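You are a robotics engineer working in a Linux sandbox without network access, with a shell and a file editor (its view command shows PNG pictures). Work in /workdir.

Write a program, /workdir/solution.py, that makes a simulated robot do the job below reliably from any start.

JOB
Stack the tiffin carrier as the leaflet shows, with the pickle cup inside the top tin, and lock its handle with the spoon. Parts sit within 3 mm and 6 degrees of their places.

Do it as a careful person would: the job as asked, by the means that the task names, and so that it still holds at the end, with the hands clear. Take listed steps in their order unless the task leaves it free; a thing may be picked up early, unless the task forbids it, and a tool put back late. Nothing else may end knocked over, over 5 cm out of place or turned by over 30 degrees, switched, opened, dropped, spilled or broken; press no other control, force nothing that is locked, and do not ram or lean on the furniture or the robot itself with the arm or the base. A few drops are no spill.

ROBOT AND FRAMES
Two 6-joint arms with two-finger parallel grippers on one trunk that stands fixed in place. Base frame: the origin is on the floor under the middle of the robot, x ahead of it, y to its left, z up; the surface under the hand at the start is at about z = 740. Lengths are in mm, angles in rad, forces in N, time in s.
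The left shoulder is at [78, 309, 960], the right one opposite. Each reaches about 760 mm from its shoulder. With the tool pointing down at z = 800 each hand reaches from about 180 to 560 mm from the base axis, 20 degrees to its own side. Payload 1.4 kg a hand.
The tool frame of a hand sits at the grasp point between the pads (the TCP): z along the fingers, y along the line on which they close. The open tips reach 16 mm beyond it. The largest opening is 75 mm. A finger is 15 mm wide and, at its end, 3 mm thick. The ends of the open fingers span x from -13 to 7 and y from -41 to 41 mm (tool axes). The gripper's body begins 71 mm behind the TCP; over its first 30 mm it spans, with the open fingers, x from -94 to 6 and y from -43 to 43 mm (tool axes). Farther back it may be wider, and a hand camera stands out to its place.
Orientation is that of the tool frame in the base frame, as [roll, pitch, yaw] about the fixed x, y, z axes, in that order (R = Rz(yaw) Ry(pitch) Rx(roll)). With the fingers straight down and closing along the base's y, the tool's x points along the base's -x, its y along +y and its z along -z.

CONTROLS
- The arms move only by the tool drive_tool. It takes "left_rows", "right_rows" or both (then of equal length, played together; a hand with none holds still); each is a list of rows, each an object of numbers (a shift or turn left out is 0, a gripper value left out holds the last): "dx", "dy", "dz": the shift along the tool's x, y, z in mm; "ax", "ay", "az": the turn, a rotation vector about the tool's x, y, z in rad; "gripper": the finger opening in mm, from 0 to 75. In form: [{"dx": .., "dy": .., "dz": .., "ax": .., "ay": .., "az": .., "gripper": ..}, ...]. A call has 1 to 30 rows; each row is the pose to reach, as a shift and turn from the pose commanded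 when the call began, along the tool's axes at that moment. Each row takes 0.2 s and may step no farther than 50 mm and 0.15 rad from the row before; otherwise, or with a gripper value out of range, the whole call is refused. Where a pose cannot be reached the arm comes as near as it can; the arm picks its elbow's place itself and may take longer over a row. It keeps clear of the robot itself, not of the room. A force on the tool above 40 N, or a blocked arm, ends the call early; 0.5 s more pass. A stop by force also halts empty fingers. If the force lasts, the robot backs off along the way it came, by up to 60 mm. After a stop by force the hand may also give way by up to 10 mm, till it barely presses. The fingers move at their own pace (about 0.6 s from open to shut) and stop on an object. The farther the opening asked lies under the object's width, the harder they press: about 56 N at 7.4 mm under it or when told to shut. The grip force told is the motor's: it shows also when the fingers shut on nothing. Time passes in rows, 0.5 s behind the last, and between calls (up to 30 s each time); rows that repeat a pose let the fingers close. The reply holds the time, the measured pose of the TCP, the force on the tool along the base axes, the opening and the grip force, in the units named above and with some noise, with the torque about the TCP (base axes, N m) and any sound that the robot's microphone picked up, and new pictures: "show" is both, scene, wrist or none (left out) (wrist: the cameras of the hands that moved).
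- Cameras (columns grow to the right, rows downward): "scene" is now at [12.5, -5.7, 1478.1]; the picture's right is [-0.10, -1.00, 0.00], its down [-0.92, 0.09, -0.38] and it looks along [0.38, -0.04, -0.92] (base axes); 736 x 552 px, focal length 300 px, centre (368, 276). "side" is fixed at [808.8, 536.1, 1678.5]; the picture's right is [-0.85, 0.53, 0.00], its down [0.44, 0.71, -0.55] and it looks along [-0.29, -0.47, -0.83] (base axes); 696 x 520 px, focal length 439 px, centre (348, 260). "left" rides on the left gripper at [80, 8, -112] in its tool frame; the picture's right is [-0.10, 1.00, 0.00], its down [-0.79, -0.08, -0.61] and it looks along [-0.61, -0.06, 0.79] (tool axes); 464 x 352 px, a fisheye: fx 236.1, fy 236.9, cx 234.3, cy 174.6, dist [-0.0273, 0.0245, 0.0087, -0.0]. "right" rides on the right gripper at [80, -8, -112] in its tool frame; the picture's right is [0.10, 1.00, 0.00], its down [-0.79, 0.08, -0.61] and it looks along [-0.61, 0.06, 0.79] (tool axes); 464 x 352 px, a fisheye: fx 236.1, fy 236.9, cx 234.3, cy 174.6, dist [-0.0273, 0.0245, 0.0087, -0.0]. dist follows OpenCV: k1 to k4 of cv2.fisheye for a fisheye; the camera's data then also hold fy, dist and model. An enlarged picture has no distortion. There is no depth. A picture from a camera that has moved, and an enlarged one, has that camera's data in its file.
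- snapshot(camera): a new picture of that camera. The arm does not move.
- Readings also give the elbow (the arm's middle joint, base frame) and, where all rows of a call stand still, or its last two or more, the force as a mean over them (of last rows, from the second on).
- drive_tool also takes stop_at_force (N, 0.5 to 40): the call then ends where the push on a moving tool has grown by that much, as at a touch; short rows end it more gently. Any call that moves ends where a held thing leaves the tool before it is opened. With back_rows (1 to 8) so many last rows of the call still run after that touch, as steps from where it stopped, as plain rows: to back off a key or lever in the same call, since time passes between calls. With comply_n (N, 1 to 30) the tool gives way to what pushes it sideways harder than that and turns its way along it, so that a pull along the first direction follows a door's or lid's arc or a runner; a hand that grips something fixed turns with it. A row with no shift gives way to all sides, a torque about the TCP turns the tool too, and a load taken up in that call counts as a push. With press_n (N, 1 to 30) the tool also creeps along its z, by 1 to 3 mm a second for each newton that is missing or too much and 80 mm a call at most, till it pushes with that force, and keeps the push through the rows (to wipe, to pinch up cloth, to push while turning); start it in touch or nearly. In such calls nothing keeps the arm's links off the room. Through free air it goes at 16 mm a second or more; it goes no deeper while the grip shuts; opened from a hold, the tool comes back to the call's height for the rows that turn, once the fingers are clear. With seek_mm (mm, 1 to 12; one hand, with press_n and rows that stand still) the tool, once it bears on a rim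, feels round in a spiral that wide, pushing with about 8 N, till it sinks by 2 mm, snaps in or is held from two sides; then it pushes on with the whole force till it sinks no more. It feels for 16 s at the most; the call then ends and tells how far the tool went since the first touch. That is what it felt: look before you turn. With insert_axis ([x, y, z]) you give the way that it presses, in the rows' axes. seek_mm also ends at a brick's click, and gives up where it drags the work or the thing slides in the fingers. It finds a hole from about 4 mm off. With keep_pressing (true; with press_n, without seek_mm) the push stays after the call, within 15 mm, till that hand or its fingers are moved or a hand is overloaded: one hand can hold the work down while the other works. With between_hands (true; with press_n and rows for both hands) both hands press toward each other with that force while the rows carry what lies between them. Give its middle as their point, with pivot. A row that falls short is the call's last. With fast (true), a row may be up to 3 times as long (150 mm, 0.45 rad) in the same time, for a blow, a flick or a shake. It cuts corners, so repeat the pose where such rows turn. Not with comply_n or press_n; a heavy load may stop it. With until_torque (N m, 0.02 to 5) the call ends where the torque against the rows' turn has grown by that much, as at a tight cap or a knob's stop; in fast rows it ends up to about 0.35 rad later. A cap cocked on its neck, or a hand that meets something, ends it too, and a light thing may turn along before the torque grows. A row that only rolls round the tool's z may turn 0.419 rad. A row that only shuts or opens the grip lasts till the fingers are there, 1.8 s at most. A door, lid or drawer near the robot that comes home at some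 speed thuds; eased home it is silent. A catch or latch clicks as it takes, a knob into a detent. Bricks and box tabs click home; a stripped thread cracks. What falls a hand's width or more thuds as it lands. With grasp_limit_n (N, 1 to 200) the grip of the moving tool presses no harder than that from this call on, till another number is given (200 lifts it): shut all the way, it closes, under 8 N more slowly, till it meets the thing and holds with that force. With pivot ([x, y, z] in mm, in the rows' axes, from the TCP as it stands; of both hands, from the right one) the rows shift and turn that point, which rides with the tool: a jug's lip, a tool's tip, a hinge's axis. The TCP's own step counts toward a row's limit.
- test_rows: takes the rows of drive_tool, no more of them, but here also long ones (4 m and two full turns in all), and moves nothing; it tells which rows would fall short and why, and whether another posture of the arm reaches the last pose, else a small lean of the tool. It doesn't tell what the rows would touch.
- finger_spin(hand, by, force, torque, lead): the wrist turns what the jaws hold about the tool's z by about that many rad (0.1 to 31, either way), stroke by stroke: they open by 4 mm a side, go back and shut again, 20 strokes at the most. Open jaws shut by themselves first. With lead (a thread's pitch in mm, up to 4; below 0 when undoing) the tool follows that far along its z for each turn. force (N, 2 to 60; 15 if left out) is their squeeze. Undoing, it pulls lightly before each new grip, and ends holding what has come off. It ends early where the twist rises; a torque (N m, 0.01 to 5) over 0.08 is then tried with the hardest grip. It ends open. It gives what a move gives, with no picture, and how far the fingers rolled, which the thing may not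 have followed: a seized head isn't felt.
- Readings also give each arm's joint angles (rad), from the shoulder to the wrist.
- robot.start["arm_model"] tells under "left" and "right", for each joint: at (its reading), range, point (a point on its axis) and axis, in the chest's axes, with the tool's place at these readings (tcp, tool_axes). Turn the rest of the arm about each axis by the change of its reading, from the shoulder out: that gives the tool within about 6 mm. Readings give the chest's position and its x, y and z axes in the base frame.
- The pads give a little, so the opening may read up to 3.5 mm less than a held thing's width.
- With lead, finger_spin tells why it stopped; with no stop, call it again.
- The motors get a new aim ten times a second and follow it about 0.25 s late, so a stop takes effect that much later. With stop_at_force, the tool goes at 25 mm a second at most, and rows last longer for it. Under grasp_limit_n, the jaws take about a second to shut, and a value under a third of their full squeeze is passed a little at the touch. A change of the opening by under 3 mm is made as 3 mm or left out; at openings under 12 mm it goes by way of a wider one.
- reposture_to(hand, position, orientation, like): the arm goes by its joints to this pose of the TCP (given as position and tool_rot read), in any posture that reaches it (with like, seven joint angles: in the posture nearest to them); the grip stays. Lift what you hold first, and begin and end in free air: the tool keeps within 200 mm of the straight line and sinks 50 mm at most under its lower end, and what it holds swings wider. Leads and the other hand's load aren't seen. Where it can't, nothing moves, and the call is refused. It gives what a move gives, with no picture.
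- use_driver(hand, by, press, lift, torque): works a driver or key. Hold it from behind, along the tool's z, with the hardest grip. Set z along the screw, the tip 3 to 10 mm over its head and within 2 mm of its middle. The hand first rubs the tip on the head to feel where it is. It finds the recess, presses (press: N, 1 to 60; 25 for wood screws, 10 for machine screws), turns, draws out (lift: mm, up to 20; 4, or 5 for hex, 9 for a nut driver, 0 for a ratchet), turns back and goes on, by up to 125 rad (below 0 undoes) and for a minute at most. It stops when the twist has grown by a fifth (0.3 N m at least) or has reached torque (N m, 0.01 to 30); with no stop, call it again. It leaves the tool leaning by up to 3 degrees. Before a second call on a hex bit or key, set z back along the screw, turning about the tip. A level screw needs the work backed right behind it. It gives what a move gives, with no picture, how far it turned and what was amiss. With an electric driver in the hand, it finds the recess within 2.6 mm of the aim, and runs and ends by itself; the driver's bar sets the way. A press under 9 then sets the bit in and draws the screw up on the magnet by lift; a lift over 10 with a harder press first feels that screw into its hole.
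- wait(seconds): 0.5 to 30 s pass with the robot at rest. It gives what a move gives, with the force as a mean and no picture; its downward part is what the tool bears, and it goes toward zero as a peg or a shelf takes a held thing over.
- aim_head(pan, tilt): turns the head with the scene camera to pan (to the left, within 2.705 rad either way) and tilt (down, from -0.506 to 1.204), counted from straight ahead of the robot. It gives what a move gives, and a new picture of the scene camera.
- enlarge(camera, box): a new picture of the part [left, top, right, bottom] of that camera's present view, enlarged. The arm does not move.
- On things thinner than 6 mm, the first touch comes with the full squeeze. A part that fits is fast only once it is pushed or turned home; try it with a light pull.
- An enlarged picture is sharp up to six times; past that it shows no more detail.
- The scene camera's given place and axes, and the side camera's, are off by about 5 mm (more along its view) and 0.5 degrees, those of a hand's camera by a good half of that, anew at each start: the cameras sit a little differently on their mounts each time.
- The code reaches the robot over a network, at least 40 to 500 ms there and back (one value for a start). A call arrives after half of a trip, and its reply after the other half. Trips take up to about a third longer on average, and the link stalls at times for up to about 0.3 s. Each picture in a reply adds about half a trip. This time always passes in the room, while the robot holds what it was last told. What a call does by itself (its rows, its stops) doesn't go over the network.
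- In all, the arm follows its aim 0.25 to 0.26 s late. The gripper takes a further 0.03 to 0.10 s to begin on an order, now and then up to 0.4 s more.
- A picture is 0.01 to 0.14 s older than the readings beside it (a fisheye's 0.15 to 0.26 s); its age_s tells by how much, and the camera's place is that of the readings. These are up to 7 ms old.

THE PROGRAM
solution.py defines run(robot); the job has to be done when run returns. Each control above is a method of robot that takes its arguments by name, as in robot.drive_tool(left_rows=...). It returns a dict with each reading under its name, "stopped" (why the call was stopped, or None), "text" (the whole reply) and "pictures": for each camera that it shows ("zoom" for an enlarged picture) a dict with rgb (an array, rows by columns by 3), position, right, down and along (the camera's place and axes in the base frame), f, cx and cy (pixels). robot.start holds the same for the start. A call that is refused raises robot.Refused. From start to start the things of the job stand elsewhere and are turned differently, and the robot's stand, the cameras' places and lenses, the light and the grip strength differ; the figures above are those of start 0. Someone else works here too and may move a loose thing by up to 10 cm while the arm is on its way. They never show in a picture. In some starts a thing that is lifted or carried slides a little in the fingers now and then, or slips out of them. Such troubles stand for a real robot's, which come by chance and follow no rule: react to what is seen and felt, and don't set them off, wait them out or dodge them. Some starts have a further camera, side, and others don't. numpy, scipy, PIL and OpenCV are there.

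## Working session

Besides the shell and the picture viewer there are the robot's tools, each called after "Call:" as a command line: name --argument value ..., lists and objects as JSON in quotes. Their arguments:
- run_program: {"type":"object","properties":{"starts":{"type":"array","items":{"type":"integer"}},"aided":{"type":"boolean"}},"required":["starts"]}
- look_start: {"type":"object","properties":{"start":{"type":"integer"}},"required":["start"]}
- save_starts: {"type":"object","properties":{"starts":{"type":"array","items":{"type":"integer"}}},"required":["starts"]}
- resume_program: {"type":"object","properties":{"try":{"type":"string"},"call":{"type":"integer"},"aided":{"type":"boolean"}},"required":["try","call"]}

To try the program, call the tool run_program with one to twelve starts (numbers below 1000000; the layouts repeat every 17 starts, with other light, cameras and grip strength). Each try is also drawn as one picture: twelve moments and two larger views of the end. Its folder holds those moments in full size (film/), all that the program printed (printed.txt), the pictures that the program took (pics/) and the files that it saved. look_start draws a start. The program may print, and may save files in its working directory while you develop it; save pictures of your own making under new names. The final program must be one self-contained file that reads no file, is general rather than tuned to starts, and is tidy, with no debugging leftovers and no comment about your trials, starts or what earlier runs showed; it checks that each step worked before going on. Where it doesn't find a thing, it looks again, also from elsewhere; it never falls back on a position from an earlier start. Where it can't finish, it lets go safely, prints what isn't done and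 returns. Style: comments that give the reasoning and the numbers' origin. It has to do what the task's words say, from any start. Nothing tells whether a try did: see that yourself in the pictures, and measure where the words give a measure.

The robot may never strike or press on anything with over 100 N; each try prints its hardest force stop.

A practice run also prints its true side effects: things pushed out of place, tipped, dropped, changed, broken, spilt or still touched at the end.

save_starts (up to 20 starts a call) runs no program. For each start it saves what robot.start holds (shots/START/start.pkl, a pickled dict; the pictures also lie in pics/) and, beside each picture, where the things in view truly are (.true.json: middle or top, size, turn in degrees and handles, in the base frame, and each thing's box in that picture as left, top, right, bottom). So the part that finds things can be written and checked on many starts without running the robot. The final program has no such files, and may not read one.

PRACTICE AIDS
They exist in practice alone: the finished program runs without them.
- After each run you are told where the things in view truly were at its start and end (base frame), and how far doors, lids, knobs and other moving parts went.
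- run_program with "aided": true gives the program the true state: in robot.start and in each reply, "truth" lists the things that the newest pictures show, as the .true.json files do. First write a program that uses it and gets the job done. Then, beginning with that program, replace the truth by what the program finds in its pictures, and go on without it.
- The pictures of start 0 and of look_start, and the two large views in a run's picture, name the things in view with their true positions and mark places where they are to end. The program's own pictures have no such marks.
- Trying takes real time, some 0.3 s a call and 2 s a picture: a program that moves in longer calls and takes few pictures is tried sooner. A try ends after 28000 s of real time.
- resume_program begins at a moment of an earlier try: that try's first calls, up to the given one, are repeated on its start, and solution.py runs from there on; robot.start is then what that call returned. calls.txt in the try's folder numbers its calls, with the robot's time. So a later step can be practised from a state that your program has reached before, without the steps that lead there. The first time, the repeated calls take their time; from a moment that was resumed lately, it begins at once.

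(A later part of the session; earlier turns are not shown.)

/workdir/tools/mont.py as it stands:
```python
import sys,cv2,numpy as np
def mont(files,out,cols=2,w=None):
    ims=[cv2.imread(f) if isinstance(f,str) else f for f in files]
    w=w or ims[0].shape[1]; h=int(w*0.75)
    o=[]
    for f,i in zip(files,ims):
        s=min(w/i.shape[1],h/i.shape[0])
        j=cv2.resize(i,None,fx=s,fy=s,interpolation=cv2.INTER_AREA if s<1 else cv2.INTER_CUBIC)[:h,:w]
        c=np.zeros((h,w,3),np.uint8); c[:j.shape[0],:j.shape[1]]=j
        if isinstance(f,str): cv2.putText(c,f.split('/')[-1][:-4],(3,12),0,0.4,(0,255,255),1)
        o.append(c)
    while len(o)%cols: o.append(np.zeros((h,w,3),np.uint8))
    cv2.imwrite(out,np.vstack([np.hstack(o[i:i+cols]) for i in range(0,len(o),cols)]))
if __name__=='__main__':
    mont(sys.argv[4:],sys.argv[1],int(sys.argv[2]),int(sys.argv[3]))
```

```bash
cd /workdir && cat src/50_bench.py src/60_job.py dev/hooks.py mk.sh
```

```text
# ------------------------------------------------------------------- bench
# The leaflet's steps, each with the height of the seated part's foot over the table.

LAYERS = [("tin", 3.5), ("lid", 34.0), ("tin", 49.5), ("lid", 80.0), ("tin", 95.5),
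          ("cup", 98.0), ("lid", 126.0), ("handle", 146.0)]
PLATE = corners((35, 0, 850), (116, 441, 0))  # hides the table's near edge from the head


class Part:
    def __init__(self, kind, place):
        self.kind, self.place = kind, place

    @property
    def body(self):
        return apply(self.place, part_body(self.kind))

    def distance(self, place):
        return norm(self.place[:2, 3] - place[:2, 3])


def stack_on(frame, layers):
    return [Part("frame", frame)] + [Part(kind, frame @ pose(Z * z)) for kind, z in LAYERS[:layers]]


class Bench:
    """What is known of the table: where the parts are, and what the arms must keep off."""

    def __init__(self, rig):
        self.rig = rig
        self.frame, self.layers, self.loose = None, 0, []
        self.plan = Plan(rig.overview())
        self.table = self.plan.table_bounds()
        if self.table is None:
            raise Setback("the table isn't in view")
        # Walls may stand just beyond the table's edges.
        _, far, right, left = self.table
        self.fixtures = ROBOT + [block(far + 30, 2000, -2000, 2000, 0, 2000),
                                 block(-500, 2000, -2000, right - 40, 0, 2000),
                                 block(-500, 2000, left + 40, 2000, 0, 2000)]
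        self.rest = []  # the spoon's rest, taken to be under the spoon where that is first seen

    def solids(self, without=None, stack=None):
        """Obstacles: all but one part, with the stack as it stands or as it is given."""
        if stack is None:
            stack = stack_on(self.frame.place, self.layers) if self.frame else []
            stack = [] if without is self.frame else stack
        parts = [part for part in self.loose if part is not without] + stack
        rest = [] if without and without.kind == "spoon" else self.rest
        return self.fixtures + rest + [solid for part in parts
                                       for solid in part_solids(part.kind, part.place)]

    def stacked_bodies(self, layers=None):
        """What the stacked parts hide of the frame, whose posts stand outside them."""
        return [apply(part.place, drum(RADIUS[part.kind] + 1, 0, HEIGHT[part.kind]))
                for part in stack_on(self.frame.place, self.layers if layers is None else layers)
                if part.kind == "tin"]

    def examine(self, kind, guess, span=22, spread=STANDING, bodies=()):
        """A close look with the head camera at what may be a part."""
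        view = self.rig.enlarged("scene", Part(kind, guess).body, span + 14)
        turn = 90 * DEG if kind in ("tin", "frame") else 8 * DEG
        fit = locate(kind, guess, view, span, spread, turn, bodies=[PLATE, *bodies])
        if kind in ("tin", "lid"):  # their rims are alike, so the colour inside has to agree
            inside = view.project(apply(fit.place, ring(35, HEIGHT[kind], 0)[:, :3]))
            if (np.median(sample(view.layers, inside)[:, TEAL]) > 8) != (kind == "lid"):
                return Fit(guess)
        return fit

    def first_survey(self):
        """Finds the tall things, and levels the head camera's pose by the parts' feet."""
        self.survey(UNLEVELLED)
        eye = self.rig.head[:3, 3]
        parts = [p for p in [self.frame, *self.loose] if p.kind not in ("cup", "spoon")]
        feet = np.array([part.place[:3, 3] for part in parts])
        # Feet are good to 0.7 mm; the camera's told height to 8 mm and its tilt to 0.5 degrees.
        slopes = np.column_stack([np.ones(len(feet)), np.cross(feet - eye, Z)[:, :2]])
        weights = np.ones(len(feet))
        for _ in range(6):
            rows = np.vstack([slopes * weights[:, None] / 0.7, np.diag([1 / 8, 115, 115])])
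            wanted = np.r_[(TABLE - feet[:, 2]) * weights / 0.7, 0, 0, 0]
            error = np.linalg.lstsq(rows, wanted, rcond=None)[0]
            weights = 1 / np.hypot(1, (feet[:, 2] + slopes @ error - TABLE) / 1.2)
        fix = pose(eye + Z * error[0], rot([*error[1:], 0])) @ pose(-eye)
        self.rig.head = self.plan.view.place = fix @ self.rig.head
        for part in [self.frame, *self.loose]:
            part.place = standing(part.kind, fix @ part.place, self.rig.head[:3, 3])
        for near, _, right, left in self.plan.tall_things(self.table):
            self.fixtures.append(block(near, 2000, right, left, TABLE, TABLE + 280))

    def survey(self, spread=STANDING):
        """Looks over the table; a part that lies where it was known to isn't examined anew."""
        self.plan = Plan(self.rig.overview())
        self.find_frame(spread)
        known, self.loose = self.loose, []
        wanted = [kind for kind, _ in LAYERS[self.layers:]] + ["spoon"]
        for kind in ("lid", "tin", "handle", "cup", "spoon"):
            count = wanted.count(kind)
            for guess in self.plan.candidates(kind, count + 3) if count else ():
                if (len(self.parts_of(kind)) == count or self.frame.distance(guess) < 55
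                        or any(part.distance(guess) < 30 for part in self.loose)):
                    continue
                same = [part for part in known if part.kind == kind and part.distance(guess) < 9]
                if not same:
                    fit = self.examine(kind, guess, spread=spread)
                    same = [Part(kind, fit.place)] if fit.share > 0.7 and fit.seen > 0.5 else []
                self.loose += same[:1]
        self.note_rest()

    def note_rest(self):
        for spoon in self.parts_of("spoon"):
            self.rest = self.rest or [Solid(spoon.place, (-5, 0, -9), (50, 20, 12))]

    def parts_of(self, kind):
        return [part for part in self.loose if part.kind == kind]

    def find_frame(self, spread):
        if self.frame:
            fit = self.examine("frame", self.frame.place, 15, spread, self.stacked_bodies())
            if fit.share > 0.7:
                self.frame.place = fit.place
                return
        # It is new to us or has been moved: whatever tops it shows where to look.
        tops = [("frame", 0.0)] + [layer for layer in LAYERS[:self.layers + 1]
                                   if layer[0] in ("tin", "lid")]
        best = None
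        for kind, lift in tops[-2:] if self.frame else tops[:1]:
            for guess in self.plan.candidates(kind, 5, lift):
                fit = self.examine("frame", shifted(guess, -Z * lift), spread=spread)
                if fit.seen > (best.seen if best else 0.55):
                    best = fit
        if best is None:
            raise Setback("the frame isn't in view")
        self.frame = Part("frame", best.place)

    def seat(self):
        """Where the next layer belongs."""
        return self.frame.place @ pose(Z * LAYERS[self.layers][1])

    def next_layer(self):
        """The next layer's part if it is on the stack, well seated or not; else None."""
        kind = LAYERS[self.layers][0]
        fit = self.examine(kind, self.seat(), 15, FREE)
        near = self.frame.distance(fit.place) < (32 if kind == "cup" else 14) and fit.place[2, 3] > self.seat()[2, 3] - 12
        return Part(kind, fit.place) if fit.good and near else None

    def is_seated(self, part):
        shift, turn = offset(self.seat(), matched(part.kind, part.place, self.seat()))
        return norm(shift[:2]) < 2.6 and shift[2] < 2.5 and norm(turn[:2]) < 1.6 * DEG

    def free_spots(self, part, keep_off):
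        """Places of bare table with room for the part, 190 mm or more from keep_off."""
        room = norm(part_body(part.kind)[:, :2]).max() + 22
        free = self.plan.free_radius()
        return [np.array([x, y, TABLE])
                for i, x in list(enumerate(Plan.XS))[::8] for j, y in list(enumerate(Plan.YS))[::8]
                if 260 < x < 560 and abs(y) < 480 and norm(keep_off[:2, 3] - (x, y)) > 190
                and (free[i, j] > room or part.distance(pose((x, y, 0))) < 17)]


def standing(kind, place, eye):
    """The pose slid along the line of sight till the part stands level on the table."""
    middle = apply(place, Z[None] * HEIGHT[kind] * (kind in RADIUS))[0]
    height = TABLE + (21 if kind == "spoon" else 0)
    slide = (middle - eye) * (height - place[2, 3]) / (middle - eye)[2]
    return level(place[:3, 3] + slide, yaw_of(place))


def matched(kind, place, other):
    """Of the poses that look alike by the part's symmetry, the one turned most like other."""
    turn = wrap(yaw_of(other) - yaw_of(place))
    return spun(place, turn if kind in ROUND else np.round(turn / np.pi) * np.pi)


# --------------------------------------------------------------------- job

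SQUEEZE = {"cup": 20}  # N; the thin cup would give in the full grip


class Move:
    """One way to bring a part to a goal, and what it costs."""

    def __init__(self, cost=np.inf, part=None, hand=None, grasp=None, goal=None):
        self.cost, self.part, self.hand, self.grasp, self.goal = cost, part, hand, grasp, goal


def cheapest(moves):
    return min(moves, key=lambda move: move.cost, default=Move())


class Job:
    def __init__(self, robot):
        self.rig = Rig(robot)
        self.arms = self.rig.arms
        self.bench = Bench(self.rig)

    # Planning

    def hidden_share(self, kind, place, grasp):
        """How much of a held part's edges the gripper would hide from the head camera."""
        bodies = [apply(place @ grasp.tool, body) for body in gripper_bodies(grasp.width)]
        drawn = Drawn(kind, place, self.bench.plan.view, bodies)
        return 1 - len(drawn.pixels) / drawn.total

    def arrivals(self, kind, goal, solids, rise):
        """For each hand and family of grasps: (cost, grasp) for setting a part down at goal."""
        found = {}
        for hand in self.arms:
            for family, (cost, grasp) in best_by_family(hand, kind, goal, solids, Z * rise).items():
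                hidden = self.hidden_share(kind, shifted(goal, Z * rise / 2), grasp)
                found[hand, family] = cost + grasp.cost + (hidden / 0.4) ** 3, grasp
        return found

    def direct_move(self, part, goal, arrivals, solids):
        """The best move to goal in a single grasp."""
        moves = []
        for hand in self.arms:
            for family, (cost, grasp) in best_by_family(hand, part.kind, part.place, solids).items():
                if (hand, family) in arrivals:
                    more, twin = arrivals[hand, family]
                    moves.append(Move(cost + more, part, hand, grasp,
                                      goal @ twin.tool @ inv(grasp.tool)))
        return cheapest(moves)

    def move_aside(self, part, site, onward):
        """The best move to a free spot; onward(place) is the cost of going on from there."""
        bench = self.bench
        solids = bench.solids(part)
        hands = [hand for hand in self.arms if best_by_family(hand, part.kind, part.place, solids)]

        def awkwardness(spot):  # an arm is most at ease about 330 mm ahead of its foot
            return min((norm(spot - ARM_FOOT[hand] * [1, 0.8, 0] - [330, 0, TABLE])
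                        for hand in hands), default=0)

        spots, best = [], Move()
        for spot in sorted(bench.free_spots(part, site), key=awkwardness):
            if len(spots) >= 8 or best.cost < 4 + 2 * len(spots):
                break
            if all(norm(spot - other) > 60 for other in spots):
                spots.append(spot)
                for yaw in [0] if part.kind in ROUND else np.arange(0, 180, 30) * DEG:
                    goal = level(spot, yaw)
                    move = self.direct_move(part, goal, self.arrivals(part.kind, goal, solids, 40),
                                            solids)
                    if move.cost < best.cost:
                        move.cost += onward(goal)
                        best = cheapest([best, move])
        return best

    def move_toward(self, part, goal, rise):
        """The move to goal, or to a spot where the part can be taken anew if that is easier."""
        solids = self.bench.solids(part)
        arrivals = self.arrivals(part.kind, goal, solids, rise)
        direct = self.direct_move(part, goal, arrivals, solids)
        if direct.cost < 10:
            return direct
        detour = self.move_aside(part, goal, lambda place: 3 + self.direct_move(
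            Part(part.kind, place), goal, arrivals, solids).cost)
        return cheapest([direct, detour])

    def blockers(self, site):
        """Loose parts so near the site that the frame, or later the hand, would lack room."""
        room = {"tin": 150, "lid": 140, "cup": 125, "handle": 165, "spoon": 0}
        return [part for part in self.bench.loose if part.distance(site) < room[part.kind]]

    def choose_site(self):
        """Where to stack: in reach of both hands, with the posts square to the head's sight.

        The camera judges depth worst, and that way the posts' tapered tips forgive the most.
        """
        bench, eye = self.bench, self.rig.head[:3, 3]
        fixed = bench.fixtures + [solid for spoon in bench.parts_of("spoon")
                                  for solid in part_solids("spoon", spoon.place)]

        def cost(site):
            x, y, _ = site[:3, 3]
            low, high = (min(solid.distance(site[:3, 3] + Z * z) for solid in fixed)
                         for z in (15, 200))
            reach = np.hypot(x - 60, abs(y) + 300)  # of the farther arm
            return ((max(reach - 400, 0) / 50) ** 2 + (max(350 - x, 0) / 20) ** 2
                    + (max(110 - low, 0) / 6) ** 2 + (max(200 - high, 0) / 15) ** 2
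                    + 2.5 * len(self.blockers(site)))

        return min((level((x, y, TABLE), np.arctan2(y - eye[1], x - eye[0]) - np.pi / 2)
                    for x in range(320, 500, 10) for y in range(-140, 141, 10)), key=cost)

    # Looking

    def edge_on(self, arm, part):
        """Whether a strong lean has brought the hand's camera down to the plane of the rim."""
        sight = self.rig.camera(arm.hand)[:3, 3] - apply(part.place, Z[None] * HEIGHT["tin"])[0]
        return part.kind == "tin" and unit(sight) @ part.place[:3, 2] < np.sin(8 * DEG)

    def sight_part(self, arm, part, span):
        """Learns from the hand's camera where the tool truly is against a standing part."""
        if self.edge_on(arm, part):
            return
        view = self.rig.enlarged(arm.hand, part.body, span / 2 + 4)
        fit = locate(part.kind, part.place, view, span, bodies=arm.bodies(fingers_only=True))
        if not fit.good:
            raise Setback(f"the {part.kind} isn't where it was")
        arm.seen_at(part.place @ inv(fit.place) @ arm.tool)
        if norm(arm.shift) > 45 or norm(arm.skew) > 13 * DEG:
            raise Setback(f"the {part.kind} isn't where it was")

    def sight_load(self, arm):
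        """Learns from the hand's camera how the load sits in the fingers."""
        load = arm.load
        if arm.opening < load.grasp.width / 2:
            raise Setback(f"the {load.kind} has slipped out")
        part = Part(load.kind, arm.tool @ load.in_hand)
        if self.edge_on(arm, part):
            return
        view = self.rig.enlarged(arm.hand, part.body, 10)
        fit = locate(part.kind, part.place, view, 14, turn=14 * DEG,
                     bodies=arm.bodies(fingers_only=True))
        if not fit.good:
            raise Setback(f"the {load.kind} has shifted in the fingers")
        load.in_hand = inv(arm.tool) @ fit.place

    def watch(self, arm, span, stacking):
        """Learns from the head camera where the load truly is, and the frame if stacking."""
        load, bench = arm.load, self.bench
        part = Part(load.kind, arm.tool @ load.in_hand)
        points = np.vstack([part.body, bench.frame.body]) if stacking else part.body
        view = self.rig.enlarged("scene", points, span)
        riders = [apply(inv(part.place), body) for body in arm.bodies()]
        fit = locate(part.kind, part.place, view, span, riders=riders)
        if not fit.good:
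            raise Setback(f"the {load.kind} isn't seen in the hand")
        arm.seen_at(fit.place @ inv(load.in_hand))
        if stacking:
            hiding = arm.bodies() + bench.stacked_bodies() + [Part(load.kind, fit.place).body]
            fit = refine("frame", bench.frame.place, [(view, hiding)], STILL)
            if fit.share > 0.7 and fit.seen > 0.15:
                bench.frame.place = fit.place

    # Handling

    def park(self, arm):
        """Takes the arm out of the head camera's sight, but not beyond the table's edge."""
        side = np.sign(ARM_FOOT[arm.hand][1])
        edge = abs(self.bench.table[3 if side > 0 else 2])
        swing = side * np.arcsin(np.clip((edge - 335) / 304, 0.2, 0.9))
        tool = pose(ARM_FOOT[arm.hand] + rot(Z * swing) @ (200, 0, 30), tool_axes(swing, 0))
        if apart(arm.tool, tool) > 25:
            arm.travel(tool, self.bench.solids())

    def take(self, move):
        """Comes down on the part by the hand's camera, grips it and lifts it."""
        arm, part, grasp = self.arms[move.hand], move.part, move.grasp
        first, over, around = part.place @ grasp.tool @ grasp.way_in
        arm.travel(first, self.bench.solids(), grasp.opening)
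        self.sight_part(arm, part, 36)
        for stop, slack in ((over, 2.0), (around, 1.2)):
            for _ in range(4):
                arm.glide(stop, slack=slack, loose=0 * Z)
                self.sight_part(arm, part, 10)
                if apart(arm.tool, stop) < 1.3 * slack:
                    break
            if apart(arm.tool, stop) > 3 * slack:
                raise Setback(f"the fingers don't get round the {part.kind}")
        arm.grip(0, grasp_limit_n=SQUEEZE.get(part.kind, 200))
        if not grasp.width / 2 < arm.opening < grasp.width + 4:
            arm.grip(grasp.opening)
            raise Setback(f"the fingers missed the {part.kind}")
        arm.load = Load(part.kind, grasp, part.place)
        arm.glide(shifted(around, Z * 30))
        self.sight_load(arm)
        return arm

    def put(self, arm, part, goal, heights, stacking):
        """Lowers the load on to goal, checked by the head camera at each (height, slack)."""
        load, bench = arm.load, self.bench
        on_frame = inv(bench.frame.place) @ goal

        def target(height):
            return shifted(bench.frame.place @ on_frame if stacking else goal, Z * height)

        arm.travel(target(heights[0][0] + 22) @ inv(load.in_hand), bench.solids(part))
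        self.sight_load(arm)
        self.watch(arm, 32, stacking)
        for height, slack in heights:
            for _ in range(4):
                arm.glide(target(height) @ inv(load.in_hand), 7, slack)
                self.watch(arm, 10, stacking)
                miss = apart(arm.tool @ load.in_hand, target(height), Z)
                if miss < 1.3 * slack:
                    break
            if miss > 3 * slack:
                raise Setback(f"the {load.kind} doesn't line up with its place")
        arm.glide(target(-2.5) @ inv(load.in_hand), stride=4)
        self.let_go(arm, heights[0][0] + 10)

    def let_go(self, arm, rise):
        grasp, arm.load = arm.load.grasp, None
        arm.grip(grasp.opening)
        over = arm.tool @ grasp.way_in[1]
        arm.glide(shifted(over, Z * max(rise + arm.tool[2, 3] - over[2, 3], 5)), 15)

    def shift_part(self, move):
        """A move that ends on the table."""
        arm = self.take(move)
        self.put(arm, move.part, move.goal, [(10, 2.5)], stacking=False)
        move.part.place = move.goal

    # The steps

    def prepare(self):
        for arm in self.arms.values():
            sure = arm.measure_mount()
            self.park(arm)
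            if not sure:
                arm.measure_mount()
        self.bench.first_survey()

    def set_out_frame(self):
        """One move toward having the frame stand on the site; tells if it already does."""
        site, frame = self.site, self.bench.frame
        shift, turn = offset(site, matched("frame", frame.place, site))
        if norm(shift) < 15 and norm(turn) < 10 * DEG:
            return True
        moves = [self.move_aside(part, site, lambda place: 0) for part in self.blockers(site)]
        move = cheapest(moves or [self.move_toward(frame, site, 40)])
        if move.part is None:
            raise Setback("no way to move the frame into reach")
        self.shift_part(move)
        return False

    def add_layer(self):
        """One move toward having the next layer seated; tells if it already is."""
        bench = self.bench
        kind, z = LAYERS[bench.layers]
        top = bench.next_layer()
        if top and bench.is_seated(top):
            bench.layers += 1
            return True
        clear = POST_TOP - z  # how high it must be held to pass over the posts
        move = cheapest(self.move_toward(part, bench.seat(), clear + 28)
                        for part in ([top] if top else bench.parts_of(kind)))
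        if move.part is None:
            raise Setback(f"no {kind} is in view and in reach")
        if bench.frame.distance(move.goal) > 1:
            self.shift_part(move)
            return False
        heights = {"tin": [(clear + 6, 0.9), (clear - 16, 1.5),
                           *[(h, 2.0) for h in np.arange(clear - 50, 20, -45)], (9, 1.5)],
                   "lid": [(clear + 6, 0.9), *[(h, 2.0) for h in np.arange(clear - 25, 35, -45)],
                           (21, 1.2), (7, 1.8)],
                   "cup": [(clear + 6, 3.0), (50, 1.2), (25, 1.0)],
                   "handle": [(clear + 5, 0.8), (clear - 8, 1.8), (6, 1.8)]}[kind]
        self.put(self.take(move), move.part, move.goal, heights, stacking=True)
        bench.loose = [part for part in bench.loose if part is not move.part]
        return False

    def recover(self):
        """Sets down whatever is held where it came from, and frees the hands."""
        for arm in self.arms.values():
            if arm.load and arm.opening < arm.load.grasp.width / 2:
                arm.load = None
            if arm.tool[2, 3] < TABLE + POST_TOP + 60:
                near = self.bench.frame.distance(arm.tool) < 130
                height = TABLE + POST_TOP + 60 if near else arm.tool[2, 3] + 40
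                arm.glide(shifted(arm.tool, Z * (height - arm.tool[2, 3])))
            if arm.load:
                tool = arm.load.origin @ inv(arm.load.in_hand)
                self.bench.loose = [p for p in self.bench.loose if p.distance(arm.load.origin) > 1]
                arm.travel(shifted(tool, Z * 35), self.bench.solids())
                arm.follow([arm.reading_for(shifted(tool, -Z * 10))], 5, stop_at_force=15)
                self.let_go(arm, 40)
        self.bench.loose = []

    def achieve(self, step):
        """Repeats a step, with a new look before each move, till it finds itself done."""
        for _ in range(10):
            try:
                if step():
                    return
            except Setback as setback:
                print("Trying again:", setback)
                self.recover()
            for arm in self.arms.values():
                self.park(arm)
            self.bench.survey()
        raise Setback("too many tries")

    def run(self):
        self.prepare()
        self.site = self.choose_site()
        self.achieve(self.set_out_frame)
        for _ in LAYERS:
            self.achieve(self.add_layer)


def run(robot):
    try:
        Job(robot).run()
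    except Setback as setback:
        print("Not done:", setback)


# DEV HOOKS
import pickle, time, traceback, sys
np.set_printoptions(precision=1, suppress=True, linewidth=200)
LOG = []
class Proxy:
    n = 0; t = 0.0; last = None
    def __init__(s, r): s.r = r; s.start = r.start; s.Refused = r.Refused
    def __getattr__(s, k):
        f = getattr(s.r, k)
        def g(**a):
            out = f(**a); Proxy.n += 1; Proxy.last = out
            if out.get('time'): Proxy.t = out['time']
            if k == 'drive_tool':
                h = 'left' if 'left_rows' in a else 'right'
                Proxy.F = np.array(out[h + '_wrist_force'])
                snd = [l for l in out['text'].split('\n') if 'sound' in l.lower() or 'heard' in l.lower()]
                if out['stopped'] or snd or 'out of reach' in out['text']: print('   !!', Proxy.n, out['stopped'], snd, out['text'][:200].replace('\n', ' '))
            return out
        return g
Proxy.F = np.zeros(3)
_locate = locate
def locate(kind, guess, view, *a, **k):
    fit = _locate(kind, guess, view, *a, **k)
    who = sys._getframe(1).f_code.co_name
    LOG.append(dict(n=Proxy.n, who=who, kind=kind, guess=guess, cam=view.place, a=a, k=k, fit=fit.place, share=fit.share, truth=(Proxy.last or {}).get('truth')))
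    d, r = offset(guess, fit.place)
    print('  %3d %-11s %-6s sh %.2f/%.2f at %s tilt %.1f yaw %.0f d %s r %s F %s' % (Proxy.n, who, kind, fit.share, fit.seen, fit.place[:3, 3], tilt_of(fit.place) / DEG, yaw_of(fit.place) / DEG, d, r / DEG, np.rint(Proxy.F).astype(int)))
    return fit
def after(cls, name, f):
    o = getattr(cls, name)
    def g(*a, **k):
        r = o(*a, **k); f(r, *a, **k); return r
    setattr(cls, name, g)
def before(cls, name, f):
    o = getattr(cls, name)
    def g(*a, **k):
        f(*a, **k); return o(*a, **k)
    setattr(cls, name, g)
before(Job, 'take', lambda s, m, *a, **k: print('TAKE', Proxy.n, 't=%.0f' % Proxy.t, m.part.kind, m.hand, m.part.place[:3, 3], '->', m.goal[:3, 3], 'lean %.0f cost %.1f' % (m.grasp.family[1] / DEG, m.cost), m.grasp.family[0]))
after(Arm, 'grip', lambda r, s, o, **k: print('   grip', Proxy.n, o, '->', s.opening, 'shift', s.shift, 'skew', s.skew / DEG, 'sag', s.sag * 1000, 'F', Proxy.F))
after(Arm, 'seen_at', lambda r, s, t: LOG.append(dict(n=Proxy.n, who='seen', hand=s.hand, reading=s.reading, tool=t, load=s.load and s.load.kind)))
after(Job, 'sight_load', lambda r, s, arm: print('     in hand off', *[v * k for v, k in zip(offset(inv(arm.load.grasp.tool), arm.load.in_hand), (1, 1 / DEG))]))
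after(Bench, 'is_seated', lambda r, s, p: print('SEATED?', Proxy.n, r, s.layers, p.kind, *[v * k for v, k in zip(offset(s.seat(), matched(p.kind, p.place, s.seat())), (1, 1 / DEG))]))
_run = run
def run(robot):
    try: _run(Proxy(robot))
    except Exception: traceback.print_exc(file=sys.stdout)
    pickle.dump(LOG, open('log.pkl', 'wb'))
    print('END calls', Proxy.n, 't=%.0f' % Proxy.t, 'cpu %.0f' % time.process_time())
#!/bin/bash
# mk.sh [extra dev files]: solution.py = src + dev hooks (+extras); mk.sh final: src only
cd /workdir
if [ "$1" = final ]; then cat src/*.py > solution.py; else cat src/*.py dev/hooks.py "$@" > solution.py; fi
python3 -c "import solution"
```

```bash
cd /workdir && cat tools/lib.py tools/show.py tools/t_plan.py; cut -c1-170 runs/015_start12/printed.txt | head -90
```

```text
import pickle,json,time,glob,sys,os
os.chdir('/workdir')
for f in sorted(glob.glob('src/[1-3]*.py')): exec(compile(open(f).read(),f,'exec'))
np.set_printoptions(precision=1,suppress=True,linewidth=190)
sys.path.insert(0,'tools')
from mont import mont
def load(f):
    j=json.load(open(f[:-4]+'.json'));j['rgb']=cv2.imread(f)[...,::-1].copy();return j
def view_of(f):
    p=load(f);return View(p,camera_place(p))
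def overlay(view,kind,place,bodies=(),im=None,k=1,col=(0,255,0)):
    if im is None:
        im=np.clip(view.rgb[...,::-1]*1.2,0,255).astype(np.uint8).copy()
        if k!=1: im=cv2.resize(im,None,fx=k,fy=k,interpolation=cv2.INTER_CUBIC)
    d=Drawn(kind,place,view,bodies)
    for p,a in zip(d.pixels,d.along):
        q=lambda x:tuple(np.rint(((x+.5)*k-.5)*16).astype(int).tolist())
        cv2.line(im,q(p-a*.6),q(p+a*.6),col,1,cv2.LINE_AA,4)
    return im
def cal(kind):
    return [(P,View(load(f),C),f) for k,P,f,C in pickle.load(open('tools/cal.pkl','rb')) if k==kind]
FLAT=(50,50,.01,1e-4,1e-4,.3)
def crop(im,view,pts,k=1,m=10):
    p=view.project(pts)*k;a=np.maximum(p.min(0)-m,0).astype(int);b=(p.max(0)+m).astype(int);return im[a[1]:b[1],a[0]:b[0]]
def sharp_score(kind,C,spread=FLAT):
    s=0
    for P,v,*b in C:
        b=b[0] if b and not isinstance(b[0],str) else []
        fit=refine(kind,P,[(v,b)],spread,(1.6,1.0,.8));d=Drawn(kind,fit.place,v,b);sc=v.scale_at(d.points.mean(0))
        o,h=find_steps(v,d,1.2*sc);s+=np.mean((h>0)/(1+(o/sc/.3)**2))
    return s/len(C)
def tune(kind,make,p,C,spread=FLAT,steps=(.6,.3,.15)):
    def ev(p):
        EDGES[kind]=lambda eye:make(eye,**p);return sharp_score(kind,C,spread)
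    best=ev(p);print(round(best,3))
    for st in steps:
        for rep in range(3):
            ch=False
            for k in p:
                for sg in(1,-1):
                    moved=False
                    while True:
                        q={**p,k:round(p[k]+sg*st,2)};e=ev(q)
                        if e>best+1e-4: best,p,ch,moved=e,q,True,True
                        else: break
                    if moved: break
            if not ch: break
    print(round(best,3),p);ev(p);return p
def logs(run):
    d=glob.glob('runs/%s*'%run)[0];return d,pickle.load(open(d+'/log.pkl','rb'))
def logview(d,e): return View(load('%s/pics/%03d_zoom.png'%(d,e['n'])),e['cam'])
def hid(e,P): return [apply(P,b) for b in e['k'].get('riders',())]+list(e['k'].get('bodies',()))
def plot(series,w=600,h=450,title=''):
    im=np.full((h,w,3),255,np.uint8);A=np.vstack([np.c_[x,y] for x,y in series]);lo,hi=A.min(0),A.max(0);hi=hi+1e-9
    f=lambda p:(((p-lo)/(hi-lo)*[w-60,50-h])+[45,h-25]).astype(np.int32)
    for ax in(0,1):
        st=10**np.floor(np.log10((hi-lo)[ax]/2));st*=1 if (hi-lo)[ax]/st<10 else 2
        for g in np.arange(np.ceil(lo[ax]/st)*st,hi[ax],st):
            a,b=lo.copy(),hi.copy();a[ax]=b[ax]=g;cv2.line(im,f(a),f(b),(220,220,220));cv2.putText(im,'%g'%round(g,4),f(a)+([-8,15] if ax==0 else [-40,4]),0,.4,(0,0,0))
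    for (x,y),c in zip(series,itertools.cycle([(200,0,0),(0,150,0),(0,0,220),(0,150,200),(150,0,150)])):
        P=f(np.c_[x,y]);cv2.polylines(im,[P],False,c,1,cv2.LINE_AA)
        for p in P: cv2.circle(im,p,2,c,-1)
    cv2.putText(im,title,(60,16),0,.5,(0,0,0));return im
def picfile(d,n):
    C=[l.split() for l in open(d+'/calls.txt')];C=[int(c[0]) for c in C if c[3] in('enlarge','snapshot','aim_head')]
    F=sorted((f for f in glob.glob(d+'/pics/*.png') if '/000_' not in f),key=lambda f:int(f.split('/')[-1].split('_')[0]));return F[C.index(n)]
def logview(d,e): return View(load(picfile(d,e['n'])),e['cam'])
# show.py RUN cols width n n n ... : overlays of logged fits -> view/a.png
exec(open('/workdir/tools/lib.py').read())
d,L=logs(sys.argv[1]);ims=[]
for n in map(int,sys.argv[4:]):
    im=None
    for e in L:
        if e['n']==n and 'fit' in e:
            v=logview(d,e);B=hid(e,e['fit']);im=overlay(v,e['kind'],e['fit'],B,im=im,col=(0,255,255))
            for b in B: cv2.polylines(im,[cv2.convexHull(np.clip(v.project(b),-9999,9999).astype(np.int32))],True,(200,120,60),1)
    if im is None: im=cv2.imread(picfile(d,n))
    cv2.putText(im,str(n),(4,22),0,.8,(0,255,0),2);ims.append(im)
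mont(ims,'view/a.png',int(sys.argv[2]),int(sys.argv[3]))
exec(open('/workdir/tools/lib.py').read())
for f in sorted(glob.glob('src/[4-9]*.py')): exec(compile(open(f).read(),f,'exec'))
N={'tiffin frame':'frame','tiffin tin':'tin','tin lid':'lid','pickle cup':'cup','carrying handle':'handle','locking spoon':'spoon'}
class FR:
    def __init__(s,p): s.p=p;s.head=camera_place(p);s.arms={'left':None,'right':None}
    def overview(s): return View(s.p,s.head)
def mkjob(i):
    s=pickle.load(open(f'shots/{i}/start.pkl','rb'));T=json.load(open(f'shots/{i}/pics/000_scene.true.json'))['things']
    j=Job.__new__(Job);j.rig=FR(s['pictures']['scene']);j.arms=j.rig.arms;b=j.bench=Bench(j.rig)
    for f in glob.glob(f'shots/{i}/pics/*.true.json')+glob.glob(f'shots/{i+17}/pics/*.true.json'):
        for t in json.load(open(f))['things']:
            k=N.get(t['name'])
            if k:
                p=Part(k,level((*t['centre'][:2],761 if k=='spoon' else 740),t['yaw']*DEG))
                if k=='frame': b.frame=p
                elif all(q.distance(p.place)>5 for q in b.loose): b.loose.append(p)
    b.note_rest()
    for near,_,r,l in b.plan.tall_things(b.table):
        if near>560 and l-r>380 and l>200: b.fixtures.append(block(near,2000,r,l,TABLE,TABLE+280))
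    return j
def parkpose(j,h):
    side=np.sign(ARM_FOOT[h][1]);sw=side*np.arcsin(np.clip((abs(j.bench.table[3 if side>0 else 2])-335)/304,.2,.9))
    return pose(ARM_FOOT[h]+rot(Z*sw)@(200,0,30),tool_axes(sw,0))
def show(j,m,rise):
    if m.part is None: return 'NONE'
    b=j.bench;g=m.grasp;P=parkpose(j,m.hand);T=m.part.place@g.tool;B=gripper_balls(g.opening);G=shifted(m.goal,Z*rise)@g.tool
    r=[route(m.hand,P,T@g.way_in[0],B,b.solids()),route(m.hand,shifted(T,Z*30),G,np.vstack([B,moved_balls(inv(g.tool),part_balls(m.part.kind))]),b.solids(m.part)),route(m.hand,G,P,B,b.solids())]
    return '%s%s:%s%d/%.0f%s'%(m.part.kind,'' if rise!=40 or m.part.kind=='frame' and norm(m.goal[:3,3]-j.site[:3,3])<1 else '>(%d,%d)'%tuple(m.goal[:2,3]),m.hand[0].upper(),round(g.family[1]/DEG),m.cost,''.join('!%d'%n for n,x in enumerate(r) if x is None))
if __name__=='__main__':
  for i in map(int,sys.argv[1:]):
    t=time.time();j=mkjob(i);b=j.bench;j.site=j.choose_site();o=[]
    def sp(m): o.append(show(j,m,40));m.part.place=m.goal
    j.shift_part=sp;j.take=lambda m:m;b.next_layer=lambda:None
    fs=b.free_spots;b.free_spots=lambda p,k:[s for s in fs(p,k) if all(q is p or q.distance(pose(s))>140 for q in b.loose if q.kind!='spoon')]
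    def put(m,part,goal,h,stacking): o.append(show(j,m,h[0][0]+22));b.layers+=1
    j.put=put
    try:
        while not j.set_out_frame() and len(o)<6: pass
        while b.layers<8 and len(o)<20: j.add_layer()
    except Setback as e: o.append(str(e))
    print(i,j.site[:2,3],' '.join(o),'%.0fs'%(time.time()-t),flush=True)
    5 measure_mount fingers sh 0.99/0.99 at [ 274.   193.2 1018.1] tilt 179.6 yaw 180 d [-1.7  2.1  0.8] r [ 0.  0. -0.] F [0 0 0]
    7 measure_mount fingers sh 0.98/0.98 at [272.6  -9.8 973.1] tilt 179.7 yaw -180 d [0.9 0.3 2.9] r [ 0.  0. -0.] F [1 1 2]
   10 examine     frame  sh 0.51/0.51 at [498.1 653.3 709.9] tilt 0.2 yaw -91 d [ 18.1  24.3 -30.1] r [  0.   -0.3 -91. ] F [ 2 -1  1]
   11 examine     frame  sh 0.55/0.55 at [678.3  34.2 712.4] tilt 0.4 yaw -60 d [ 24.3  -0.8 -27.6] r [ -0.2  -0.4 -59.9] F [ 2 -1  1]
   12 examine     frame  sh 0.61/0.61 at [479.6 426.8 711.2] tilt 0.2 yaw -80 d [ 17.6  13.8 -28.8] r [ -0.1  -0.2 -80.4] F [ 2 -1  1]
   13 examine     frame  sh 0.92/0.92 at [430.1 136.9 738. ] tilt 0.3 yaw 42 d [ 1.1 -0.1 -2. ] r [-0.3 -0.1 41.9] F [ 2 -1  1]
   14 examine     frame  sh 0.20/0.20 at [ 764.3 -403.3  734.2] tilt 0.1 yaw -49 d [ 5.3 14.7 -5.8] r [  0.   -0.1 -48.9] F [ 2 -1  1]
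   15 examine     lid    sh 1.00/1.00 at [ 284.5 -153.4  739. ] tilt 0.1 yaw -0 d [-0.5  0.6 -1. ] r [-0.1  0.   0. ] F [ 2 -1  1]
   16 examine     lid    sh 1.00/1.00 at [276.7 510.8 735.3] tilt 0.3 yaw -0 d [ 0.7  1.8 -4.7] r [-0.3  0.  -0. ] F [ 2 -1  1]
   17 examine     lid    sh 1.00/1.00 at [ 530.3 -200.1  739.5] tilt 0.2 yaw 0 d [-0.7  1.9 -0.5] r [-0.2 -0.   0. ] F [ 2 -1  1]
   18 examine     tin    sh 0.96/0.96 at [458.2 601.  733.4] tilt 0.3 yaw 40 d [ 2.2  5.  -6.6] r [-0.3 -0.  39.8] F [ 2 -1  1]
   19 examine     tin    sh 0.94/0.94 at [440.6 392.4 735.3] tilt 0.5 yaw 80 d [ 2.6  0.4 -4.7] r [-0.3  0.4 79.8] F [ 2 -1  1]
   20 examine     tin    sh 0.97/0.97 at [622.5  33.2 736.5] tilt 0.3 yaw 17 d [ 1.5 -1.8 -3.5] r [-0.3  0.1 17.4] F [ 2 -1  1]
   21 examine     handle sh 0.20/0.20 at [327.5 781.6 730.4] tilt 0.2 yaw 61 d [ 0.5 11.6 -9.6] r [-0.1  0.1  1.2] F [ 2 -1  1]
   22 examine     handle sh 0.38/0.21 at [ 177.3 -447.   740.8] tilt 0.0 yaw 90 d [0.3 1.  0.8] r [-0.  -0.   0.1] F [ 2 -1  1]
   23 examine     handle sh 0.91/0.91 at [281.9 163.9 738.5] tilt 0.4 yaw 93 d [-0.1 -0.1 -1.5] r [-0.4  0.2 -2.1] F [ 2 -1  1]
   24 examine     cup    sh 1.00/1.00 at [264.2 368.3 734.8] tilt 0.1 yaw -0 d [ 0.2  3.3 -5.2] r [-0.1  0.1 -0. ] F [ 2 -1  1]
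   25 examine     spoon  sh 0.80/0.80 at [202.7 187.1 760. ] tilt 0.0 yaw -98 d [-1.3 -0.9  0. ] r [ 0.  -0.  -0.7] F [ 2 -1  1]
TAKE 25 t=9 frame left [434.4 142.4 740. ] -> [350.  -0. 740.] lean 20 cost 0.3 -1
   27 sight_part  frame  sh 0.79/0.79 at [431.3 132.2 742.5] tilt 1.1 yaw 45 d [ -3.1 -10.1   2.5] r [-1.1  0.   2.6] F [-4  1 -2]
   29 sight_part  frame  sh 0.78/0.78 at [434.2 141.7 739.9] tilt 0.3 yaw 42 d [-0.2 -0.6 -0.1] r [-0.3  0.   0.1] F [0 0 2]
   34 sight_part  frame  sh 0.75/0.75 at [435.2 143.6 741.1] tilt 0.1 yaw 42 d [0.7 1.2 1.1] r [ 0.  -0.1  0.4] F [1 0 0]
   37 sight_part  frame  sh 0.74/0.74 at [434.2 142.1 740.1] tilt 0.1 yaw 42 d [-0.2 -0.2  0.1] r [ 0.1  0.1 -0.1] F [-2  0 -2]
   grip 38 0 -> 2.5 shift [ 6.6  3.2 -2. ] skew [ 1.3 -0.  -3.1] sag [-0.2 -3.8 -1.5 -1.9  1.4  1. ] F [ 0.1 -0.4 -1.6]
   40 sight_load  frame  sh 0.74/0.64 at [431.9 146.4 764.2] tilt 1.3 yaw 43 d [0.7 0.6 0.9] r [ 0.4 -0.1  0.6] F [-1  0 -3]
     in hand off [-0.3  0.9 -0.8] [-0.5  0.3 -0.4]
   42 sight_load  frame  sh 0.78/0.68 at [347.9   4.8 764.1] tilt 0.7 yaw 85 d [ 0.4 -0.2 -0.9] r [-0.4 -0.2 -0.4] F [ 2 -2 -1]
     in hand off [-0.4  0.7  0.2] [ 0.   0.  -0.2]
   43 watch       frame  sh 0.92/0.73 at [347.3  12.7 760.8] tilt 2.4 yaw 84 d [-0.5  7.9 -3.3] r [ 1.7  0.3 -1. ] F [ 2 -2 -1]
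   48 watch       frame  sh 0.93/0.72 at [346.4   2.5 748. ] tilt 0.6 yaw 86 d [-0.1 -0.3 -0.1] r [ 0.  -0.1 -0.3] F [-2  1 -3]
   50 watch       frame  sh 0.92/0.71 at [347.3   1.1 748.8] tilt 0.3 yaw 86 d [-0.7 -0.4 -0.2] r [-0.  0. -0.] F [-1  2 -2]
   grip 52 24 -> 23.6 shift [ 3.4  4.  -2.8] skew [ 2.3  0.3 -2.7] sag [ -0.6  -9.4 -11.4 -13.7  -3.1   3.4] F [-0.1 -0.5 -0.3]
   56 examine     frame  sh 0.85/0.85 at [350.3  -2.2 740. ] tilt 0.0 yaw 87 d [ 0.3 -2.2  0. ] r [ 0.  -0.   0.8] F [ 1 -2 -1]
   57 examine     handle sh 0.37/0.21 at [ 180.7 -440.2  740. ] tilt 0.0 yaw 90 d [0.7 1.8 0. ] r [-0. -0.  0.] F [ 1 -2 -1]
   58 examine     tin    sh 0.73/0.73 at [322.8   0.4 761. ] tilt 0.5 yaw 27 d [-27.5   2.6  17.5] r [  0.4  -0.3 -59.9] F [ 1 -2 -1]
TAKE 58 t=78 tin left [444.5 397.8 740. ] -> [350.3  -2.2 743.5] lean 40 cost 2.8 (np.float64(1.3962634015954636), -1)
   60 sight_part  tin    sh 0.98/0.98 at [446.6 398.7 742.5] tilt 2.7 yaw 82 d [2.1 0.9 2.5] r [ 0.2 -2.6  1.8] F [-3  0  1]
   64 sight_part  tin    sh 0.95/0.89 at [444.4 399.  740.8] tilt 0.1 yaw 80 d [-0.   1.3  0.8] r [ 0.1 -0.1 -0.3] F [0 0 1]
   66 sight_part  tin    sh 0.95/0.89 at [444.3 399.1 740.4] tilt 0.0 yaw 80 d [-0.2  1.3  0.4] r [-0.  -0.   0.2] F [-1 -1 -2]
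   69 sight_part  tin    sh 0.76/0.64 at [444.6 395.9 740.1] tilt 0.1 yaw 78 d [ 0.1 -1.8  0.1] r [-0.  -0.1 -1.5] F [ 0  1 -1]
   grip 70 0 -> 3.1 shift [ 2.2 -0.8 -0.8] skew [-0.3  2.8 -0.2] sag [ 1.  -1.7 -5.   1.7  0.7 -0.3] F [0.4 0.8 0.3]
   72 sight_load  tin    sh 0.59/0.46 at [445.1 397.  765.8] tilt 0.5 yaw 75 d [ 4.1 -0.2 -0.8] r [ 0.3 -0.3 -5.1] F [ 1  0 -3]
     in hand off [-0.4 -3.9  1.4] [ 3.4 -0.4  3.8]
   75 sight_load  tin    sh 0.76/0.56 at [354.3   1.4 942.9] tilt 0.6 yaw -91 d [2.7 1.2 0.3] r [0.1 0.1 1.9] F [ 3 -1  1]
     in hand off [ 0.6 -1.3  0.2] [ 2.3 -0.3  2.3]
   76 watch       tin    sh 0.96/0.87 at [363.6   9.6 938.7] tilt 2.7 yaw -90 d [ 9.3  8.1 -4.2] r [ 1.5 -1.5  0.7] F [ 3 -1  1]
   81 watch       tin    sh 0.98/0.88 at [349.2  -1.8 922.8] tilt 0.2 yaw -96 d [-0.  -1.2 -0.4] r [-0.1 -0.1 -0.1] F [-2  0 -1]
   83 watch       tin    sh 0.97/0.87 at [349.7  -1.9 901.7] tilt 0.2 yaw -95 d [-0.4 -0.5  0.1] r [ 0.1 -0.1 -0.1] F [-3  1 -2]
   85 watch       tin    sh 0.98/0.88 at [349.5  -2.5 870.1] tilt 0.3 yaw -95 d [0.2 0.4 0.5] r [0.1 0.1 0. ] F [-1  0  1]
   87 watch       tin    sh 0.94/0.84 at [350.3  -1.9 823.8] tilt 0.3 yaw -95 d [ 0.6  0.1 -0.2] r [0.1 0.1 0.1] F [ 0 -1  1]
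   90 watch       tin    sh 0.89/0.79 at [350.7   0.  774.4] tilt 0.4 yaw -96 d [ 1.1  0.8 -0.6] r [-0.1  0.   0.1] F [ 0  0 -2]
   92 watch       tin    sh 0.90/0.79 at [352.   -1.  754.1] tilt 0.4 yaw -97 d [ 1.5  0.8 -0.2] r [-0.1  0.1 -0. ] F [-2  1  1]
   grip 94 22 -> 22.0 shift [11.2  8.3 -3.7] skew [ 1.4 -1.4  0.8] sag [ 0.  -4.1 -9.8  2.3 -9.2  3.6] F [-2.2  1.2  0.5]
   98 examine     frame  sh 0.60/0.60 at [352.6  -1.  740. ] tilt 0.0 yaw 82 d [ 0.1 -0.1 -0. ] r [ 0. -0. -0.] F [1 0 0]
   99 examine     frame  sh 0.22/0.22 at [486.7 641.2 740. ] tilt 0.0 yaw -58 d [-2.3  0.2 -0. ] r [ -0.    0.  -58.2] F [1 0 0]
  100 examine     frame  sh 0.20/0.20 at [661.3  37.3 740. ] tilt 0.0 yaw -61 d [-1.7 -3.7 -0. ] r [ -0.    0.  -60.7] F [1 0 0]
  101 examine     frame  sh 0.59/0.59 at [352.6  -1.  740. ] tilt 0.0 yaw 82 d [-22.4  -0.   -0. ] r [ 0.  -0.  81.9] F [1 0 0]
  102 examine     frame  sh 0.11/0.11 at [ 777.  -403.4  740. ] tilt 0.0 yaw -3 d [15.   8.6  0. ] r [-0.   0.  -2.7] F [1 0 0]
  103 examine     frame  sh 0.16/0.16 at [ 732.3 -349.2  740. ] tilt 0.0 yaw -38 d [-11.7 -15.2  -0. ] r [  0.   -0.  -38.2] F [1 0 0]
  104 examine     frame  sh 0.12/0.12 at [615.8  42.4 740. ] tilt 0.0 yaw -42 d [-8.2  4.4  0. ] r [  0.    0.  -42.3] F [1 0 0]
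  105 examine     frame  sh 0.10/0.10 at [459.9 599.  740. ] tilt 0.0 yaw -1 d [ 0.9 -3.  -0. ] r [ 0.   0.  -0.6] F [1 0 0]
  106 examine     frame  sh 0.60/0.60 at [352.6  -1.  740. ] tilt 0.0 yaw 82 d [-1.4 -0.  -0. ] r [ 0. -0. 82.] F [1 0 0]
  107 examine     frame  sh 0.17/0.17 at [ 733.6 -402.4  740. ] tilt 0.0 yaw 73 d [ 16.6 -14.4   0. ] r [ 0. -0. 73.] F [1 0 0]
  108 examine     frame  sh 0.12/0.12 at [ 689.6 -327.8  740. ] tilt 0.0 yaw -47 d [ -6.4 -11.8  -0. ] r [ -0.    0.  -46.6] F [1 0 0]
  109 examine     tin    sh 0.10/0.10 at [ 699.4 -382.5  740. ] tilt 0.0 yaw 66 d [-20.6  11.5   0. ] r [-0.  -0.  65.9] F [1 0 0]
  110 examine     tin    sh 0.14/0.14 at [ 693.5 -325.6  740. ] tilt 0.0 yaw -87 d [-11.5  -6.6  -0. ] r [  0.   0. -87.] F [1 0 0]
  111 examine     tin    sh 0.18/0.18 at [647.8 327.2 740. ] tilt 0.0 yaw 73 d [20.8  1.2  0. ] r [ 0.  -0.  73.4] F [1 0 0]
  112 examine     handle sh 0.36/0.21 at [ 180.7 -440.1  740. ] tilt 0.0 yaw 90 d [ 0.7 -1.1  0. ] r [-0. -0.  0.] F [1 0 0]
  113 examine     tin    sh 0.86/0.86 at [352.8  -2.2 743. ] tilt 0.3 yaw 83 d [ 0.2 -1.2 -0.4] r [0.2 0.2 1.1] F [1 0 0]
SEATED? 113 True 0 tin [ 0.2 -1.2 -0.4] [0.2 0.2 1.1]
  114 examine     lid    sh 0.59/0.59 at [353.6  -2.5 770.1] tilt 0.2 yaw 82 d [ 1.1 -1.5 -3.9] r [0.2 0.  0. ] F [1 0 0]
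TAKE 114 t=159 lid left [280.6 516.2 740. ] -> [352.6  -1.  774. ] lean 20 cost 6.9 None
  116 sight_part  lid    sh 0.97/0.84 at [277.4 518.9 741.3] tilt 1.6 yaw -0 d [-3.2  2.7  1.3] r [ 1.3 -0.9 -0. ] F [-2 -1  0]
  118 sight_part  lid    sh 0.97/0.80 at [279.3 518.  740.3] tilt 0.1 yaw -0 d [-1.2  1.8  0.3] r [-0. -0. -0.] F [ 1 -1  2]
  120 sight_part  lid    sh 0.97/0.80 at [281.  516.3 740.4] tilt 0.2 yaw -0 d [0.5 0.2 0.4] r [ 0.1 -0.1 -0. ] F [ 2  1 -1]
  122 sight_part  lid    sh 0.96/0.70 at [280.2 516.  739.9] tilt 0.1 yaw -0 d [-0.4 -0.2 -0.1] r [-0.1  0.  -0. ] F [1 0 1]
   grip 123 0 -> 18.3 shift [ 5.6 -2.6 -1.7] skew [-1.3  1.   0. ] sag [ 0.  -1.  -2.5  0.6 -2.3  0.9] F [ 0.9 -1.3  2.4]
  125 sight_load  lid    sh 1.00/0.70 at [280.6 515.8 767.7] tilt 0.0 yaw -0 d [-0.3  0.7 -0.1] r [0.1 0.1 0. ] F [ 0 -1 -2]
     in hand off [-0.7  0.   0.4] [-0.  -0.1  0. ]
  128 sight_load  lid    sh 0.89/0.63 at [350.   -0.8 944.6] tilt 0.2 yaw -118 d [-0.  0.  0.] r [-0.  0. -0.] F [-3  2 -2]
     in hand off [-0.6  0.1  0.4] [ 0.  -0.1 -0. ]
  129 watch       lid    sh 0.99/0.33 at [352.2   3.3 941.6] tilt 1.7 yaw -118 d [ 2.2  4.1 -3. ] r [ 1.9  0.2 -0. ] F [-3  2 -2]
  134 watch       lid    sh 0.98/0.33 at [354.3  -0.5 923.1] tilt 0.2 yaw -118 d [ 1.3  1.5 -0.7] r [-0.   0.1 -0. ] F [ 0 -2  1]
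  136 watch       lid    sh 0.99/0.33 at [352.5  -0.9 923.5] tilt 0.2 yaw -118 d [-0.3 -0.1  0.7] r [ 0.1  0.  -0. ] F [-1  2 -2]
  138 watch       lid    sh 1.00/0.34 at [352.3  -0.9 893.9] tilt 0.5 yaw -118 d [-0.5  0.1  0.4] r [-0.2  0.3  0. ] F [0 0 1]
  140 watch       lid    sh 0.96/0.31 at [354.2  -0.3 847.7] tilt 0.3 yaw -118 d [ 1.9  0.5 -0.6] r [-0.1 -0.4 -0. ] F [0 0 1]
  143 watch       lid    sh 0.93/0.31 at [352.5  -1.1 792.9] tilt 1.2 yaw -118 d [-0.8 -0.2 -1.3] r [-0.6  0.9  0. ] F [ 1 -2  0]
  148 watch       lid    sh 0.92/0.31 at [355.   -2.2 783.9] tilt 1.6 yaw -118 d [1.2 0.2 0.5] r [ 0.9 -1.2  0. ] F [-2  2  2]
  153 watch       lid    sh 0.83/0.29 at [355.1  -2.9 782.4] tilt 0.9 yaw -118 d [ 0.3 -0.2  0. ] r [ 0.1 -0.3  0. ] F [ 2 -2  3]
  157 watch       lid    sh 0.86/0.29 at [353.9  -2.6 782.1] tilt 0.6 yaw -118 d [-0.2 -0.3  0.3] r [ 0.1 -0.3  0. ] F [ 1 -1  1]
```

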